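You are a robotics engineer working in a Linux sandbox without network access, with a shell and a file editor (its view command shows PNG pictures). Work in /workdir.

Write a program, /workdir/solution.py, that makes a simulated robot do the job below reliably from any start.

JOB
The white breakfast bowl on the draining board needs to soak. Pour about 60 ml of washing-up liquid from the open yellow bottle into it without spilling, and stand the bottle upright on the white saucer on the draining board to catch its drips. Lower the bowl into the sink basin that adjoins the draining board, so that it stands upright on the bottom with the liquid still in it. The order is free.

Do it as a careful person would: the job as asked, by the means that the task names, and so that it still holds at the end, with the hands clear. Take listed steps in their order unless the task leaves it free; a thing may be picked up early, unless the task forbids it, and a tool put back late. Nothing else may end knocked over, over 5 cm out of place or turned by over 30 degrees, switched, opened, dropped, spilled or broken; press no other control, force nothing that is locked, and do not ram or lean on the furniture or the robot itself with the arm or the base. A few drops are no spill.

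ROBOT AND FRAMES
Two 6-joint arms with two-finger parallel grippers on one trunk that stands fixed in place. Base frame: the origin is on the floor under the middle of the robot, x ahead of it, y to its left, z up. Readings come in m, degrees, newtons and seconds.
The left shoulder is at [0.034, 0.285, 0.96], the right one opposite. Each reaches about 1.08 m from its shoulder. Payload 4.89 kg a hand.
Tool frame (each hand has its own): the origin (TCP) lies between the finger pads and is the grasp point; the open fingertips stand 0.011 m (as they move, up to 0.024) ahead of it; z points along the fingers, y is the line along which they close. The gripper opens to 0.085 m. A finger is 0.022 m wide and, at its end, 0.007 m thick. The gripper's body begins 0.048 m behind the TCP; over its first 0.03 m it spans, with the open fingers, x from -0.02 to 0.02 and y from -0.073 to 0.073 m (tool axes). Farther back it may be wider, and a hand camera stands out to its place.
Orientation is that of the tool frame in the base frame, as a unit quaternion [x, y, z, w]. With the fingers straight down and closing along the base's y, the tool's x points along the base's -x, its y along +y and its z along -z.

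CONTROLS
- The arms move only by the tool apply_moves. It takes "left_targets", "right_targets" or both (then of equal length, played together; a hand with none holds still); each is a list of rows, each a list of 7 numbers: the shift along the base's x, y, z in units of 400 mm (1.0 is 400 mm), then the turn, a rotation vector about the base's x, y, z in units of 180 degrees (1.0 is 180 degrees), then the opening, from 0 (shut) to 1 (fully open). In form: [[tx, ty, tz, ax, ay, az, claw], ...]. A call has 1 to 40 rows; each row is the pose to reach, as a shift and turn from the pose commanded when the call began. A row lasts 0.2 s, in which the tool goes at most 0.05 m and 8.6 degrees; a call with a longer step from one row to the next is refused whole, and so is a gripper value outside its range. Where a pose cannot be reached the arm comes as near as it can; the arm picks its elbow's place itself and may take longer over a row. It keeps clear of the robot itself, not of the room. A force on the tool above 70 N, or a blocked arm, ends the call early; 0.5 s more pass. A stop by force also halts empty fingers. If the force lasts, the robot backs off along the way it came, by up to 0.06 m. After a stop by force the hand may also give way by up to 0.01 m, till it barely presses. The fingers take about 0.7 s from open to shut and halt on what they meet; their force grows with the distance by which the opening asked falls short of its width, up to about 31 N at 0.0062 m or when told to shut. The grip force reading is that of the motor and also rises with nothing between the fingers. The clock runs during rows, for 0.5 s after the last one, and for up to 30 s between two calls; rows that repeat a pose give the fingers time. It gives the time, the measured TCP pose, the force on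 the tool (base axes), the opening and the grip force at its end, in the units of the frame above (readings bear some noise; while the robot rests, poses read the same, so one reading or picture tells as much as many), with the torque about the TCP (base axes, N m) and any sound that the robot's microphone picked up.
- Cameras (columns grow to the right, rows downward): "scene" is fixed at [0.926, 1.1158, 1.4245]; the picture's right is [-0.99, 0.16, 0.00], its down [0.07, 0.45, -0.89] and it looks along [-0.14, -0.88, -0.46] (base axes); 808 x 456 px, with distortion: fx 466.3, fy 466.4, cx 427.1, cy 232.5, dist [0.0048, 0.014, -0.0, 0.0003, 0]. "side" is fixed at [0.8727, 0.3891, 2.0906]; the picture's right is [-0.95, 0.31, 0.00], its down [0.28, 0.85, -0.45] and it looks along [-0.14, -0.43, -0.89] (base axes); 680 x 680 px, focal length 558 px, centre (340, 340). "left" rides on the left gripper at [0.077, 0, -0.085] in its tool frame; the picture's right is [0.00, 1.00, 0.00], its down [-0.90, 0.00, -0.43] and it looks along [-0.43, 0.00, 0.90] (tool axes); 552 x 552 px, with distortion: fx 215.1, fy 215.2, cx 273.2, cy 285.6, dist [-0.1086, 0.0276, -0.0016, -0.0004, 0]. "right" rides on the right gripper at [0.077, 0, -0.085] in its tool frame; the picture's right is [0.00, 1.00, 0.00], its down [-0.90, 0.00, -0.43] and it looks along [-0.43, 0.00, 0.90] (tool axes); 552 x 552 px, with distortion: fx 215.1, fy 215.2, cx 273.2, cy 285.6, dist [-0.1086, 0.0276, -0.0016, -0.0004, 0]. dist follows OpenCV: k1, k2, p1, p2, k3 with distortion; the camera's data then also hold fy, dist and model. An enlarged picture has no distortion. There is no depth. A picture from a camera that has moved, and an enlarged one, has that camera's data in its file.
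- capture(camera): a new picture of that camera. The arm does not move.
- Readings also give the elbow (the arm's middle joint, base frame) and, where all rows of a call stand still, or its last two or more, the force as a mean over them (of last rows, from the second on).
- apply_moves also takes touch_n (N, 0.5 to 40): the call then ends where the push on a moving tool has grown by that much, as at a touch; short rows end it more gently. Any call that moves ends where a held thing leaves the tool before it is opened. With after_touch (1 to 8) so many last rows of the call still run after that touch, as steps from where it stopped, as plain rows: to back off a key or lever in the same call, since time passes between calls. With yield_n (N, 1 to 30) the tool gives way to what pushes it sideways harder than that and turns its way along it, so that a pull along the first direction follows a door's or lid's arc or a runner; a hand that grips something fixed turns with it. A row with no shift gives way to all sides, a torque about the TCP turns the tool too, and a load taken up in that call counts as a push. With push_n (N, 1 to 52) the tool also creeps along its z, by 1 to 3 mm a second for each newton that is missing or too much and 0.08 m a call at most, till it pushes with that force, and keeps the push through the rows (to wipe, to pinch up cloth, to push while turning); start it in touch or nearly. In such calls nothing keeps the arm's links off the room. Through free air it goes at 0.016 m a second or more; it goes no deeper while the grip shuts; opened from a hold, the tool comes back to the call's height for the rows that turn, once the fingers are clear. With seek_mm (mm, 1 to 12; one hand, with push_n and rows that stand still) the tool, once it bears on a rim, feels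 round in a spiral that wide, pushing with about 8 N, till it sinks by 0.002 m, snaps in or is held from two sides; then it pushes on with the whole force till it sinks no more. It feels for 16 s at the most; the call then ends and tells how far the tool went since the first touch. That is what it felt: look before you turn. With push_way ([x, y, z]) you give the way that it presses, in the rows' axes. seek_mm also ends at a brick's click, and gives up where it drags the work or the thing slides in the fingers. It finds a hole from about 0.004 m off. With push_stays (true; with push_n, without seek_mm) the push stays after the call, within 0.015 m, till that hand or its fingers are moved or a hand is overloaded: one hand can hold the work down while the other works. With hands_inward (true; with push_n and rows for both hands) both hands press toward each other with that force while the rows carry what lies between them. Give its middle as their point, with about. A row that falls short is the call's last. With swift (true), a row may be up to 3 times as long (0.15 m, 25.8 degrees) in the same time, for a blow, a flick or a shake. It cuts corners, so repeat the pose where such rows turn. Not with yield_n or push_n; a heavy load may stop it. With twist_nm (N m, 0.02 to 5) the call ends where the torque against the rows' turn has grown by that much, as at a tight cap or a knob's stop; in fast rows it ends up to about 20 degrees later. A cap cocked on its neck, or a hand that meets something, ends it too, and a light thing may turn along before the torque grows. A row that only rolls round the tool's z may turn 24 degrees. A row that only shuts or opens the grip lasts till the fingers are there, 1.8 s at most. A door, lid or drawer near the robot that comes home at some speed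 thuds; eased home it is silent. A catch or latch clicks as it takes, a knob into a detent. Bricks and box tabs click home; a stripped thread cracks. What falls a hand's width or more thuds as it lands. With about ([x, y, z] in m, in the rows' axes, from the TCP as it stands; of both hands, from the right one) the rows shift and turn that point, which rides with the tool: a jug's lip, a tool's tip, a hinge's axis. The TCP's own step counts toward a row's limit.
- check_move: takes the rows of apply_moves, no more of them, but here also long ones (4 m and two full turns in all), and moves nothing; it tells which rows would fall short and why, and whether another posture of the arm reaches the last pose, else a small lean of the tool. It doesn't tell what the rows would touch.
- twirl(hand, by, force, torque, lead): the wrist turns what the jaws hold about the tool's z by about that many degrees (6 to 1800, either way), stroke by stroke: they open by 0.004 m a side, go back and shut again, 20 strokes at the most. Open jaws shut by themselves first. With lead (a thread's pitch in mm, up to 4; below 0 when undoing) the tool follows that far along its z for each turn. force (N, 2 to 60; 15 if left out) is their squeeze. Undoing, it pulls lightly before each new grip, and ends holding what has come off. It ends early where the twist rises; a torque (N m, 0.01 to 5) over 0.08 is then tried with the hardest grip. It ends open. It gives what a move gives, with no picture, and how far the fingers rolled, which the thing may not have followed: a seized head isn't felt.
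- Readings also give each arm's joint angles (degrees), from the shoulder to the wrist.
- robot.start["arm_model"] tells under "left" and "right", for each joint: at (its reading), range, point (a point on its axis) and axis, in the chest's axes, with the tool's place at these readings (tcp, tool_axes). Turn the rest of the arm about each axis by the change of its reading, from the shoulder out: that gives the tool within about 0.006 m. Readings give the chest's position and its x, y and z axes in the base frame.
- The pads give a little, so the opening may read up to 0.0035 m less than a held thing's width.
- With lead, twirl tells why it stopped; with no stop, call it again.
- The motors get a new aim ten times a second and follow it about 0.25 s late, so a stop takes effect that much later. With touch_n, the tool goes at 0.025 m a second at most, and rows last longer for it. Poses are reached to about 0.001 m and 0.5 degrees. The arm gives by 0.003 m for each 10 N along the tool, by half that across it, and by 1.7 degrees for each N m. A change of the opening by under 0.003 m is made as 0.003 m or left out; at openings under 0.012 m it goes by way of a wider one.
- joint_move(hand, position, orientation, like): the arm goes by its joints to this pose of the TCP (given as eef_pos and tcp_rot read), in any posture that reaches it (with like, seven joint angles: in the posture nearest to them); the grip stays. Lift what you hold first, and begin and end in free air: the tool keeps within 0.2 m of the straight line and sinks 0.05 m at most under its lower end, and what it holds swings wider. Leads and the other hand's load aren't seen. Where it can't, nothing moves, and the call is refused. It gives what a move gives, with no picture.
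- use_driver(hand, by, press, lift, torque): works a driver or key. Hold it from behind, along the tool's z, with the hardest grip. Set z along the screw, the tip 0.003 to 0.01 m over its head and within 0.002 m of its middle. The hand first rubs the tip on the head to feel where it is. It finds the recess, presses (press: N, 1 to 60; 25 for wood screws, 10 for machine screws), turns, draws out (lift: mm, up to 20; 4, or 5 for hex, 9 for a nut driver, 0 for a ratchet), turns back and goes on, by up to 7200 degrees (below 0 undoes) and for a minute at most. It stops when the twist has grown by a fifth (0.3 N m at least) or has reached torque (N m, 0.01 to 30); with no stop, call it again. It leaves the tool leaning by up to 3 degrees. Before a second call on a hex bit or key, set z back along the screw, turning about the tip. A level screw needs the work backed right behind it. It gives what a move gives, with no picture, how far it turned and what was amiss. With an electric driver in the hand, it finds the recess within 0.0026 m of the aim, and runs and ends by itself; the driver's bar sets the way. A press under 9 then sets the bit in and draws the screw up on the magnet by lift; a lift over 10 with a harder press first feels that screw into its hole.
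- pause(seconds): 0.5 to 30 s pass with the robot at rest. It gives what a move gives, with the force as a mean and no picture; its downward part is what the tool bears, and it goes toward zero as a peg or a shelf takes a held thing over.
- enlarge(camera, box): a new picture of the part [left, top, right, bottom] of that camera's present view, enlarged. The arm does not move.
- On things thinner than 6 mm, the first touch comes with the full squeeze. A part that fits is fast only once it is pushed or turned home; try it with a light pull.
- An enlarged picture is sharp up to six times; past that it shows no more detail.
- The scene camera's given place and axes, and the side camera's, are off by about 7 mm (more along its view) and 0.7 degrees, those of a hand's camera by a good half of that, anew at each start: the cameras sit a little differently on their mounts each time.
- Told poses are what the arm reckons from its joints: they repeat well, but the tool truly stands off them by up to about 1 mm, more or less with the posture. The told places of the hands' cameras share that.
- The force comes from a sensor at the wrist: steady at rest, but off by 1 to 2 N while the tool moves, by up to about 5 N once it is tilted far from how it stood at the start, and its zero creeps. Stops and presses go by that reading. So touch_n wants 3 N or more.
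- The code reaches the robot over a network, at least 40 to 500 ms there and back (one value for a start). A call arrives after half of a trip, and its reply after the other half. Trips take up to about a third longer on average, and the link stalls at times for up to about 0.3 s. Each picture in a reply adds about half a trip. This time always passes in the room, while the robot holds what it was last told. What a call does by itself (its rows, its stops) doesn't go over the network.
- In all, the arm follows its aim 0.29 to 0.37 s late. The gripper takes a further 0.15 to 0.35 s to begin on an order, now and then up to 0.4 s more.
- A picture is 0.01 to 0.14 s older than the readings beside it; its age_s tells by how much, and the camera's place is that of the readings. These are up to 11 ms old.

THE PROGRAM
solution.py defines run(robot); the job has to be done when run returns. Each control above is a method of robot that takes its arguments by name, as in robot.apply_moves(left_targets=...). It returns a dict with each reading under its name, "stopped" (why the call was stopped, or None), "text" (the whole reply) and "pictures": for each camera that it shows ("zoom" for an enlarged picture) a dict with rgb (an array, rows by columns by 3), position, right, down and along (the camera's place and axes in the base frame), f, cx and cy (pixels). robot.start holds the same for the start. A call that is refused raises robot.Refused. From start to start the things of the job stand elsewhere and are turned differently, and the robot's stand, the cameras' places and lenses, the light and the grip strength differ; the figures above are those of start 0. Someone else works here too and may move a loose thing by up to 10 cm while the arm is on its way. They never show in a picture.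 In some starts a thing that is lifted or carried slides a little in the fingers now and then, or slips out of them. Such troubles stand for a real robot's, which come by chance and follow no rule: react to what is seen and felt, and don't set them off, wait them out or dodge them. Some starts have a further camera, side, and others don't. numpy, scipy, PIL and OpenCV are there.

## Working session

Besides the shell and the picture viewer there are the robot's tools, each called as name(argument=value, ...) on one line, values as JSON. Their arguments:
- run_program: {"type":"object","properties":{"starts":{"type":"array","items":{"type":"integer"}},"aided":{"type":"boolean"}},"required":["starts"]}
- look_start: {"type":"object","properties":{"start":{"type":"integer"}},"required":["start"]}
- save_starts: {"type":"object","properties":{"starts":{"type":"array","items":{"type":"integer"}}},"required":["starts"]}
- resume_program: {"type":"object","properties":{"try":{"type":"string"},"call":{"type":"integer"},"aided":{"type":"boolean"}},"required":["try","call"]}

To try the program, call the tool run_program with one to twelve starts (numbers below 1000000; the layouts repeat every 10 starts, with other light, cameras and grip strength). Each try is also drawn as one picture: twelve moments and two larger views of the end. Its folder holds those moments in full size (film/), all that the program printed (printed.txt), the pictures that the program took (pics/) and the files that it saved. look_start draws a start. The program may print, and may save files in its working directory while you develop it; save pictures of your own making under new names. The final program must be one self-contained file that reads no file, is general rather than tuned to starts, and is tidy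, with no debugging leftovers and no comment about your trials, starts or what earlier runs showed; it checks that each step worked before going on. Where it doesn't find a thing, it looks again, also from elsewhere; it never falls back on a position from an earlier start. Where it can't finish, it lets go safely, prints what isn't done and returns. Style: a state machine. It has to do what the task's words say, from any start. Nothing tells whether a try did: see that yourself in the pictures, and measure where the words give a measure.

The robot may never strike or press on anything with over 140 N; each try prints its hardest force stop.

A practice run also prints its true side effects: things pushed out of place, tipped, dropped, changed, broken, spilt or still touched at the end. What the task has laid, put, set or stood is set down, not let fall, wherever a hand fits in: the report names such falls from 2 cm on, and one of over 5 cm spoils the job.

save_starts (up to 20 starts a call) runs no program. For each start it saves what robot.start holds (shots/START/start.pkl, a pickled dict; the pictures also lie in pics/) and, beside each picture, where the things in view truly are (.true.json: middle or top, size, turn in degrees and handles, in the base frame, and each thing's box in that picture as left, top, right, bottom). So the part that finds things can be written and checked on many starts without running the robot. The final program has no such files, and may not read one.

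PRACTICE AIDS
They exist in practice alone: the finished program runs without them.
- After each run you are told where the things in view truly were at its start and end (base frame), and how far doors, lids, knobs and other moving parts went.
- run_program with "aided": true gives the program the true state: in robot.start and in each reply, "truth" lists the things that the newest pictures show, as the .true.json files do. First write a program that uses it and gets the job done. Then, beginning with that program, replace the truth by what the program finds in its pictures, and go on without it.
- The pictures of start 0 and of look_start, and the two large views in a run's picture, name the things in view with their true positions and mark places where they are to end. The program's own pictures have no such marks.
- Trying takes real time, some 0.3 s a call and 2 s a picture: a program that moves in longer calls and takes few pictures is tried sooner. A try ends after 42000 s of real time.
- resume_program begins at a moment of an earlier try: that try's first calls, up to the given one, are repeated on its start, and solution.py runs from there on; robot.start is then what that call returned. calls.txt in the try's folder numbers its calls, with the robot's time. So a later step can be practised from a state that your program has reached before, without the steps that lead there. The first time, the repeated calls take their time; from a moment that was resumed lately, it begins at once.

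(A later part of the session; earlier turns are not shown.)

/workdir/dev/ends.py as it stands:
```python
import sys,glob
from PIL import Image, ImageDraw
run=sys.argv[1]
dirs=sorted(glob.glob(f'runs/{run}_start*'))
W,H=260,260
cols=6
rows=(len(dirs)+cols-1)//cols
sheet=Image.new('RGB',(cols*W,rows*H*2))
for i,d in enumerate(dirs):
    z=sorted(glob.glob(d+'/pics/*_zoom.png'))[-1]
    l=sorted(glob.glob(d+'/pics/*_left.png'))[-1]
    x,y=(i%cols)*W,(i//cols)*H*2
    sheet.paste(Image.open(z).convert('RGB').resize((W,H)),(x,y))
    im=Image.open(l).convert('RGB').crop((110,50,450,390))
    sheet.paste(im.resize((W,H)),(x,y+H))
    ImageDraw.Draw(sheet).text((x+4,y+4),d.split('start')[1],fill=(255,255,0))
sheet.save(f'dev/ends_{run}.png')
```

View /workdir/dev/ends_028.png

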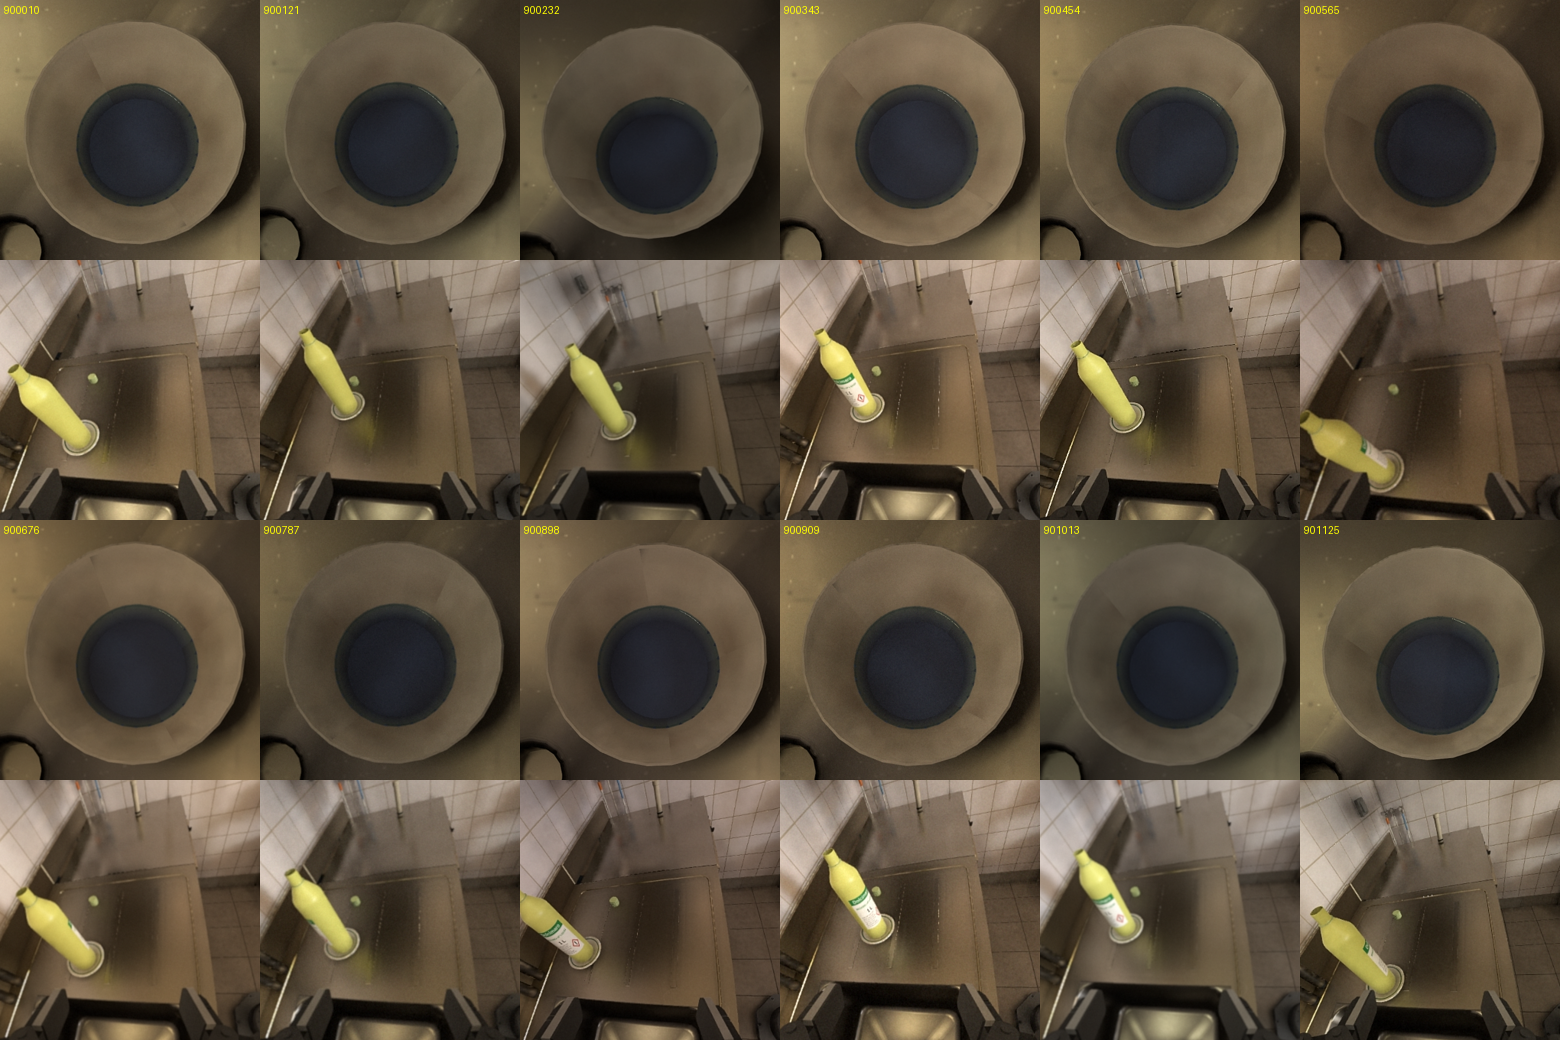

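run_program(starts=[910230,920341,930452,940563,950674,960785,970896,980907,990018,991129,992234,993347])

```text
start 910230: the program ran to its end; ended at 223 s after 133 calls; force stops 0; side effects: none; picture: runs/029_start910230/film.png
truly, at the start (base frame, m): washing-up liquid bottle middle [0.928, -0.38, 1.03], turned 13.0 degrees; breakfast bowl middle [0.697, -0.044, 0.913], turned -72.0 degrees; saucer middle [0.983, -0.074, 0.888], turned -105.0 degrees; right sink bowl top [0.885, 0.365, 0.56], turned -90.0 degrees
truly, at the end (base frame, m): washing-up liquid bottle middle [0.983, -0.072, 1.037], turned 32.0 degrees; breakfast bowl middle [0.795, 0.295, 0.592], turned -176.0 degrees; saucer middle [0.983, -0.074, 0.888], turned -105.0 degrees; right sink bowl top [0.885, 0.365, 0.56], turned -90.0 degrees
done: about 60 ml poured into the bowl (59 ml measured)
done: bottle stood upright on the saucer
done: bowl stood upright in the basin with its liquid

start 920341: the program ran to its end; ended at 234 s after 136 calls; force stops 0; side effects: none; picture: runs/029_start920341/film.png
truly, at the start (base frame, m): washing-up liquid bottle middle [0.701, -0.257, 1.03], turned 79.0 degrees; breakfast bowl middle [0.733, -0.097, 0.914], turned 25.0 degrees; saucer middle [0.999, -0.219, 0.89], turned 104.0 degrees; right sink bowl top [0.885, 0.365, 0.56], turned -90.0 degrees
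truly, at the end (base frame, m): washing-up liquid bottle middle [0.993, -0.216, 1.038], turned 86.0 degrees; breakfast bowl middle [0.795, 0.3, 0.592], turned -81.0 degrees; saucer middle [0.999, -0.219, 0.89], turned 104.0 degrees; right sink bowl top [0.885, 0.365, 0.56], turned -90.0 degrees
truly, parts that move: sink tap spout turns from -75 (shut) to 75 (open) degrees: -24 at the start, -24 to -24 on the way, -24 at the end
stand_bottle: stopped in row 15 (right hand): the force on the tool changed by as much as was asked; the commanded pose now lies on the row's line, as far along as the tool got
done: about 60 ml poured into the bowl (60 ml measured)
done: bottle stood upright on the saucer
done: bowl stood upright in the basin with its liquid

start 930452: the program ran to its end; ended at 265 s after 134 calls; force stops 0; side effects: none; picture: runs/029_start930452/film.png
truly, at the start (base frame, m): washing-up liquid bottle middle [0.791, -0.27, 1.029], turned -5.0 degrees; breakfast bowl middle [0.726, -0.137, 0.914], turned 4.0 degrees; saucer middle [0.942, -0.116, 0.888], turned -172.0 degrees; right sink bowl top [0.885, 0.365, 0.56], turned -90.0 degrees
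truly, at the end (base frame, m): washing-up liquid bottle middle [0.944, -0.114, 1.037], turned 2.0 degrees; breakfast bowl middle [0.798, 0.298, 0.592], turned -92.0 degrees; saucer middle [0.942, -0.116, 0.888], turned -172.0 degrees; right sink bowl top [0.885, 0.365, 0.56], turned -90.0 degrees
done: about 60 ml poured into the bowl (61 ml measured)
done: bottle stood upright on the saucer
done: bowl stood upright in the basin with its liquid

start 940563: the program ran to its end; ended at 239 s after 133 calls; force stops 0; side effects: none; picture: runs/029_start940563/film.png
truly, at the start (base frame, m): washing-up liquid bottle middle [0.911, -0.429, 1.031], turned 170.0 degrees; breakfast bowl middle [0.724, -0.108, 0.914], turned -58.0 degrees; saucer middle [0.997, -0.202, 0.89], turned 82.0 degrees; right sink bowl top [0.885, 0.315, 0.56], turned -90.0 degrees
truly, at the end (base frame, m): washing-up liquid bottle middle [0.991, -0.198, 1.038], turned 178.0 degrees; breakfast bowl middle [0.796, 0.247, 0.592], turned -157.0 degrees; saucer middle [0.997, -0.202, 0.89], turned 82.0 degrees; right sink bowl top [0.885, 0.315, 0.56], turned -90.0 degrees
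truly, parts that move: sink tap spout turns from -75 (shut) to 75 (open) degrees: -24 at the start, -24 to -24 on the way, -24 at the end
done: about 60 ml poured into the bowl (60 ml measured)
done: bottle stood upright on the saucer
done: bowl stood upright in the basin with its liquid

start 950674: the program ran to its end; ended at 214 s after 134 calls; force stops 0; side effects: none; picture: runs/029_start950674/film.png
truly, at the start (base frame, m): washing-up liquid bottle middle [0.784, -0.221, 1.029], turned 53.0 degrees; breakfast bowl middle [0.787, -0.012, 0.912], turned -143.0 degrees; saucer middle [0.989, -0.165, 0.889], turned 53.0 degrees; right sink bowl top [0.885, 0.365, 0.56], turned -90.0 degrees
truly, at the end (base frame, m): washing-up liquid bottle middle [0.983, -0.16, 1.038], turned 60.0 degrees; breakfast bowl middle [0.793, 0.298, 0.592], turned 103.0 degrees; saucer middle [0.989, -0.165, 0.889], turned 53.0 degrees; right sink bowl top [0.885, 0.365, 0.56], turned -90.0 degrees
done: about 60 ml poured into the bowl (58 ml measured)
done: bottle stood upright on the saucer
done: bowl stood upright in the basin with its liquid

start 960785: the program ran to its end; ended at 265 s after 134 calls; force stops 0; side effects: none; picture: runs/029_start960785/film.png
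truly, at the start (base frame, m): washing-up liquid bottle middle [0.747, -0.262, 1.031], turned -53.0 degrees; breakfast bowl middle [0.683, -0.033, 0.912], turned -30.0 degrees; saucer middle [0.96, 0.036, 0.888], turned -125.0 degrees; right sink bowl top [0.885, 0.415, 0.56], turned -90.0 degrees
truly, at the end (base frame, m): washing-up liquid bottle middle [0.96, 0.036, 1.037], turned -39.0 degrees; breakfast bowl middle [0.797, 0.342, 0.592], turned -131.0 degrees; saucer middle [0.96, 0.036, 0.888], turned -125.0 degrees; right sink bowl top [0.885, 0.415, 0.56], turned -90.0 degrees
done: about 60 ml poured into the bowl (59 ml measured)
done: bottle stood upright on the saucer
done: bowl stood upright in the basin with its liquid

start 970896: the program ran to its end; ended at 221 s after 128 calls; force stops 0; side effects: none; picture: runs/029_start970896/film.png
truly, at the start (base frame, m): washing-up liquid bottle middle [0.697, -0.336, 1.03], turned -38.0 degrees; breakfast bowl middle [0.739, -0.029, 0.914], turned 104.0 degrees; saucer middle [0.973, -0.075, 0.888], turned 63.0 degrees; right sink bowl top [0.885, 0.365, 0.56], turned -90.0 degrees
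truly, at the end (base frame, m): washing-up liquid bottle middle [0.975, -0.076, 1.037], turned -25.0 degrees; breakfast bowl middle [0.795, 0.295, 0.592], turned -3.0 degrees; saucer middle [0.973, -0.075, 0.888], turned 63.0 degrees; right sink bowl top [0.885, 0.365, 0.56], turned -90.0 degrees
done: about 60 ml poured into the bowl (59 ml measured)
done: bottle stood upright on the saucer
done: bowl stood upright in the basin with its liquid

start 980907: the program ran to its end; ended at 217 s after 134 calls; force stops 0; side effects: none; picture: runs/029_start980907/film.png
truly, at the start (base frame, m): washing-up liquid bottle middle [0.783, -0.403, 1.029], turned 96.0 degrees; breakfast bowl middle [0.774, -0.119, 0.913], turned -141.0 degrees; saucer middle [1.009, -0.137, 0.89], turned -34.0 degrees; right sink bowl top [0.885, 0.365, 0.56], turned -90.0 degrees
truly, at the end (base frame, m): washing-up liquid bottle middle [1.003, -0.137, 1.039], turned 117.0 degrees; breakfast bowl middle [0.795, 0.295, 0.592], turned 121.0 degrees; saucer middle [1.009, -0.137, 0.89], turned -34.0 degrees; right sink bowl top [0.885, 0.365, 0.56], turned -90.0 degrees
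done: about 60 ml poured into the bowl (60 ml measured)
done: bottle stood upright on the saucer
done: bowl stood upright in the basin with its liquid

start 990018: the program ran to its end; ended at 253 s after 129 calls; force stops 0; side effects: none; picture: runs/029_start990018/film.png
truly, at the start (base frame, m): washing-up liquid bottle middle [0.697, -0.326, 1.03], turned -161.0 degrees; breakfast bowl middle [0.761, -0.09, 0.914], turned 80.0 degrees; saucer middle [1.064, -0.105, 0.89], turned -50.0 degrees; right sink bowl top [0.885, 0.365, 0.56], turned -90.0 degrees
truly, at the end (base frame, m): washing-up liquid bottle middle [1.072, -0.102, 1.038], turned -152.0 degrees; breakfast bowl middle [0.798, 0.295, 0.592], turned -20.0 degrees; saucer middle [1.064, -0.105, 0.89], turned -50.0 degrees; right sink bowl top [0.885, 0.365, 0.56], turned -90.0 degrees
done: about 60 ml poured into the bowl (59 ml measured)
done: bottle stood upright on the saucer
done: bowl stood upright in the basin with its liquid

start 991129: the program ran to its end; ended at 219 s after 130 calls; force stops 0; side effects: none; picture: runs/029_start991129/film.png
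truly, at the start (base frame, m): washing-up liquid bottle middle [0.761, -0.462, 1.031], turned -145.0 degrees; breakfast bowl middle [0.706, -0.264, 0.913], turned 115.0 degrees; saucer middle [0.954, -0.194, 0.888], turned 45.0 degrees; right sink bowl top [0.885, 0.315, 0.56], turned -90.0 degrees
truly, at the end (base frame, m): washing-up liquid bottle middle [0.956, -0.195, 1.037], turned -121.0 degrees; breakfast bowl middle [0.794, 0.243, 0.592], turned 22.0 degrees; saucer middle [0.954, -0.194, 0.888], turned 45.0 degrees; right sink bowl top [0.885, 0.315, 0.56], turned -90.0 degrees
truly, parts that move: sink tap spout turns from -75 (shut) to 75 (open) degrees: -24 at the start, -24 to -24 on the way, -24 at the end
done: about 60 ml poured into the bowl (60 ml measured)
done: bottle stood upright on the saucer
done: bowl stood upright in the basin with its liquid

start 992234: the program ran to its end; ended at 225 s after 145 calls; force stops 0; side effects: none; picture: runs/029_start992234/film.png
truly, at the start (base frame, m): washing-up liquid bottle middle [0.784, -0.221, 1.029], turned 53.0 degrees; breakfast bowl middle [0.787, -0.012, 0.912], turned -143.0 degrees; saucer middle [0.989, -0.165, 0.889], turned 53.0 degrees; right sink bowl top [0.885, 0.365, 0.56], turned -90.0 degrees
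truly, at the end (base frame, m): washing-up liquid bottle middle [0.985, -0.162, 1.038], turned 60.0 degrees; breakfast bowl middle [0.796, 0.299, 0.592], turned 108.0 degrees; saucer middle [0.989, -0.165, 0.889], turned 53.0 degrees; right sink bowl top [0.885, 0.365, 0.56], turned -90.0 degrees
truly, parts that move: sink tap spout turns from -75 (shut) to 75 (open) degrees: -24 at the start, -24 to -24 on the way, -24 at the end
stand_bottle: stopped in row 12 (right hand): the force on the tool changed by as much as was asked; the commanded pose now lies on the row's line, as far along as the tool got
done: about 60 ml poured into the bowl (61 ml measured)
done: bottle stood upright on the saucer
done: bowl stood upright in the basin with its liquid

start 993347: the program ran to its end; ended at 288 s after 134 calls; force stops 0; side effects: none; picture: runs/029_start993347/film.png
truly, at the start (base frame, m): washing-up liquid bottle middle [0.783, -0.403, 1.029], turned 96.0 degrees; breakfast bowl middle [0.774, -0.119, 0.913], turned -141.0 degrees; saucer middle [1.009, -0.137, 0.89], turned -34.0 degrees; right sink bowl top [0.885, 0.365, 0.56], turned -90.0 degrees
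truly, at the end (base frame, m): washing-up liquid bottle middle [1.002, -0.134, 1.039], turned 111.0 degrees; breakfast bowl middle [0.796, 0.296, 0.592], turned 120.0 degrees; saucer middle [1.009, -0.137, 0.89], turned -34.0 degrees; right sink bowl top [0.885, 0.365, 0.56], turned -90.0 degrees
done: about 60 ml poured into the bowl (60 ml measured)
done: bottle stood upright on the saucer
done: bowl stood upright in the basin with its liquid
```

```bash
cd /workdir && d=runs/028_start900232; awk '{printf "%s:%s:%s ", $1,$2,substr($4,1,3)} END{print ""}' $d/calls.txt | tr ' ' '\n' | sed -n 76,104p | tr '\n' ' '; echo; ls $d/pics | grep png | tail -32 | tr '\n' ' '
```

```text
76:99.0:enl 77:102.7:app 78:104.9:pau 79:105.0:cap 80:105.0:cap 81:105.4:enl 82:110.5:app 83:113.6:app 84:113.7:cap 85:113.8:che 86:115.5:app 87:118.2:app 88:118.3:cap 89:118.4:cap 90:120.0:app 91:124.8:app 92:124.8:cap 93:128.6:app 94:128.7:cap 95:132.4:app 96:132.4:cap 97:132.6:che 98:144.2:app 99:144.3:cap 100:144.4:cap 101:144.8:che 102:146.9:app 103:147.0:cap 104:147.1:cap 
089_left.png 090_right.png 091_zoom.png 095_left.png 096_right.png 097_zoom.png 101_left.png 106_left.png 107_right.png 111_left.png 113_left.png 116_left.png 120_left.png 121_right.png 124_left.png 125_right.png 128_left.png 130_left.png 131_right.png 135_right.png 136_left.png 140_left.png 142_left.png 145_left.png 147_left.png 154_left.png 160_left.png 163_left.png 172_left.png 173_zoom.png 174_right.png 177_left.png 
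```

```bash
cd /workdir && cmp solution.py runs/029_start993347/solution.py && echo identical; ls runs | tail -1; python dev/ends.py 029
python - <<'E'
import glob
from PIL import Image, ImageDraw
W=390
s=Image.new('RGB',(4*W,3*W))
for r,d in enumerate(('runs/028_start900232','runs/029_start920341','runs/029_start992234')):
    fs=sorted(f for f in glob.glob(d+'/pics/*.png') if 'scene' not in f and 'side' not in f)
    last=[i for i,f in enumerate(fs) if 'zoom' in f][-2]
    for c,f in enumerate(fs[last+1:last+5]):
        s.paste(Image.open(f).convert('RGB').resize((W,W)),(c*W,r*W))
        ImageDraw.Draw(s).text((c*W+4,r*W+4),f.split('start')[1],fill=(255,0,0))
s.save('dev/stops_029.png')
E
grep -h "ml measured" runs/028_*/printed.txt runs/029_*/printed.txt | sort | uniq -c; grep -v "^done" runs/028_*/printed.txt runs/029_*/printed.txt | cut -c1-110
```

```text
identical
029_start993347
      7 done: about 60 ml poured into the bowl (58 ml measured)
      8 done: about 60 ml poured into the bowl (59 ml measured)
      5 done: about 60 ml poured into the bowl (60 ml measured)
      4 done: about 60 ml poured into the bowl (61 ml measured)
runs/028_start900232/printed.txt:stand_bottle: stopped in row 5 (right hand): the force on the tool changed by
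runs/028_start901125/printed.txt:take_bottle: the bottle has slid too far in the fingers
runs/029_start920341/printed.txt:stand_bottle: stopped in row 15 (right hand): the force on the tool changed b
runs/029_start992234/printed.txt:stand_bottle: stopped in row 12 (right hand): the force on the tool changed b
```

View /workdir/dev/ends_029.png

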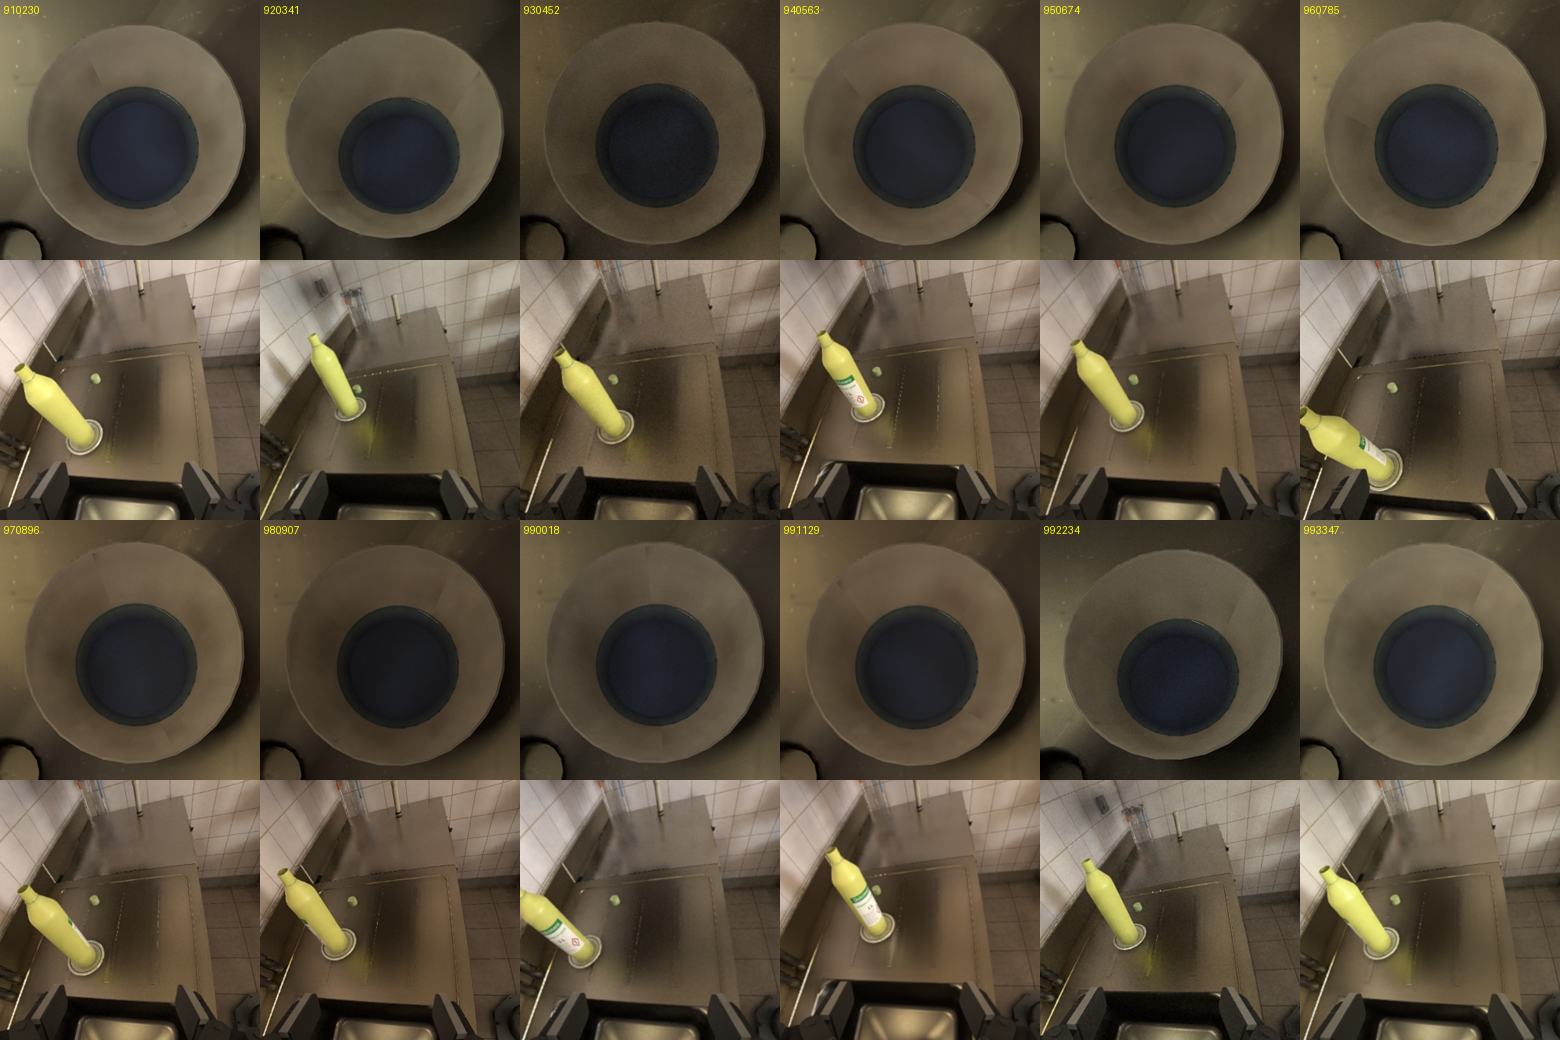

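View /workdir/dev/stops_029.png

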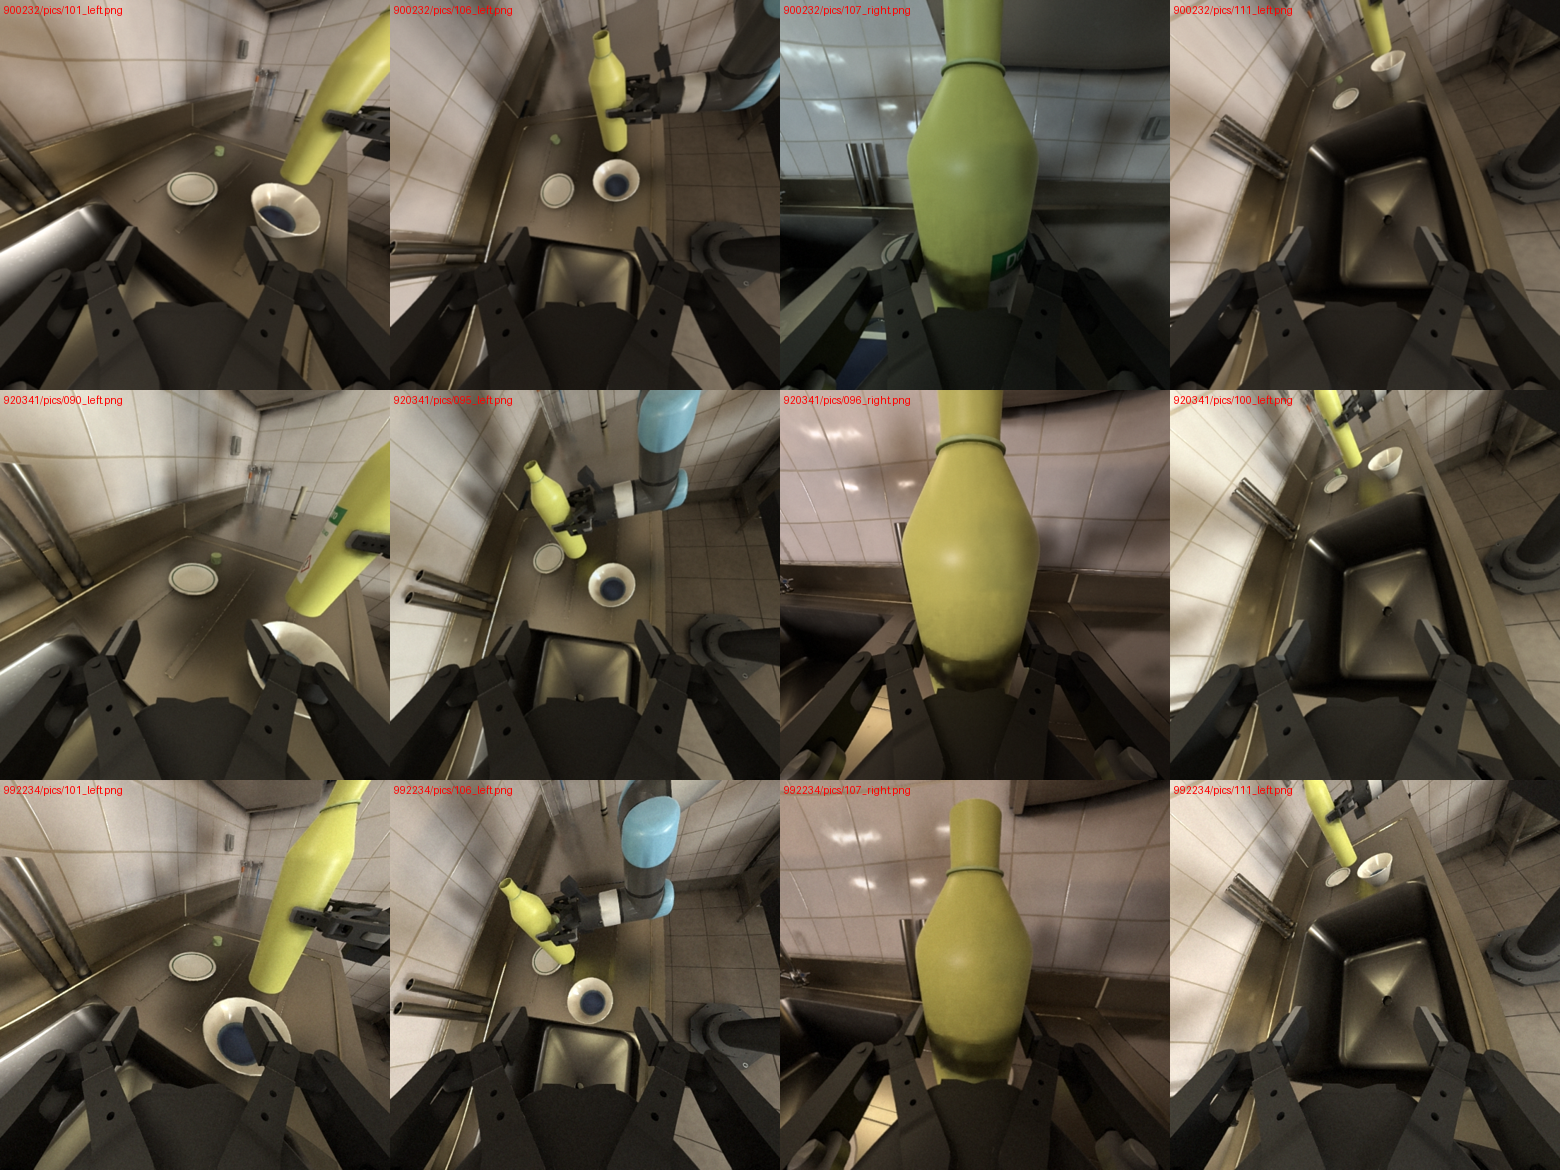

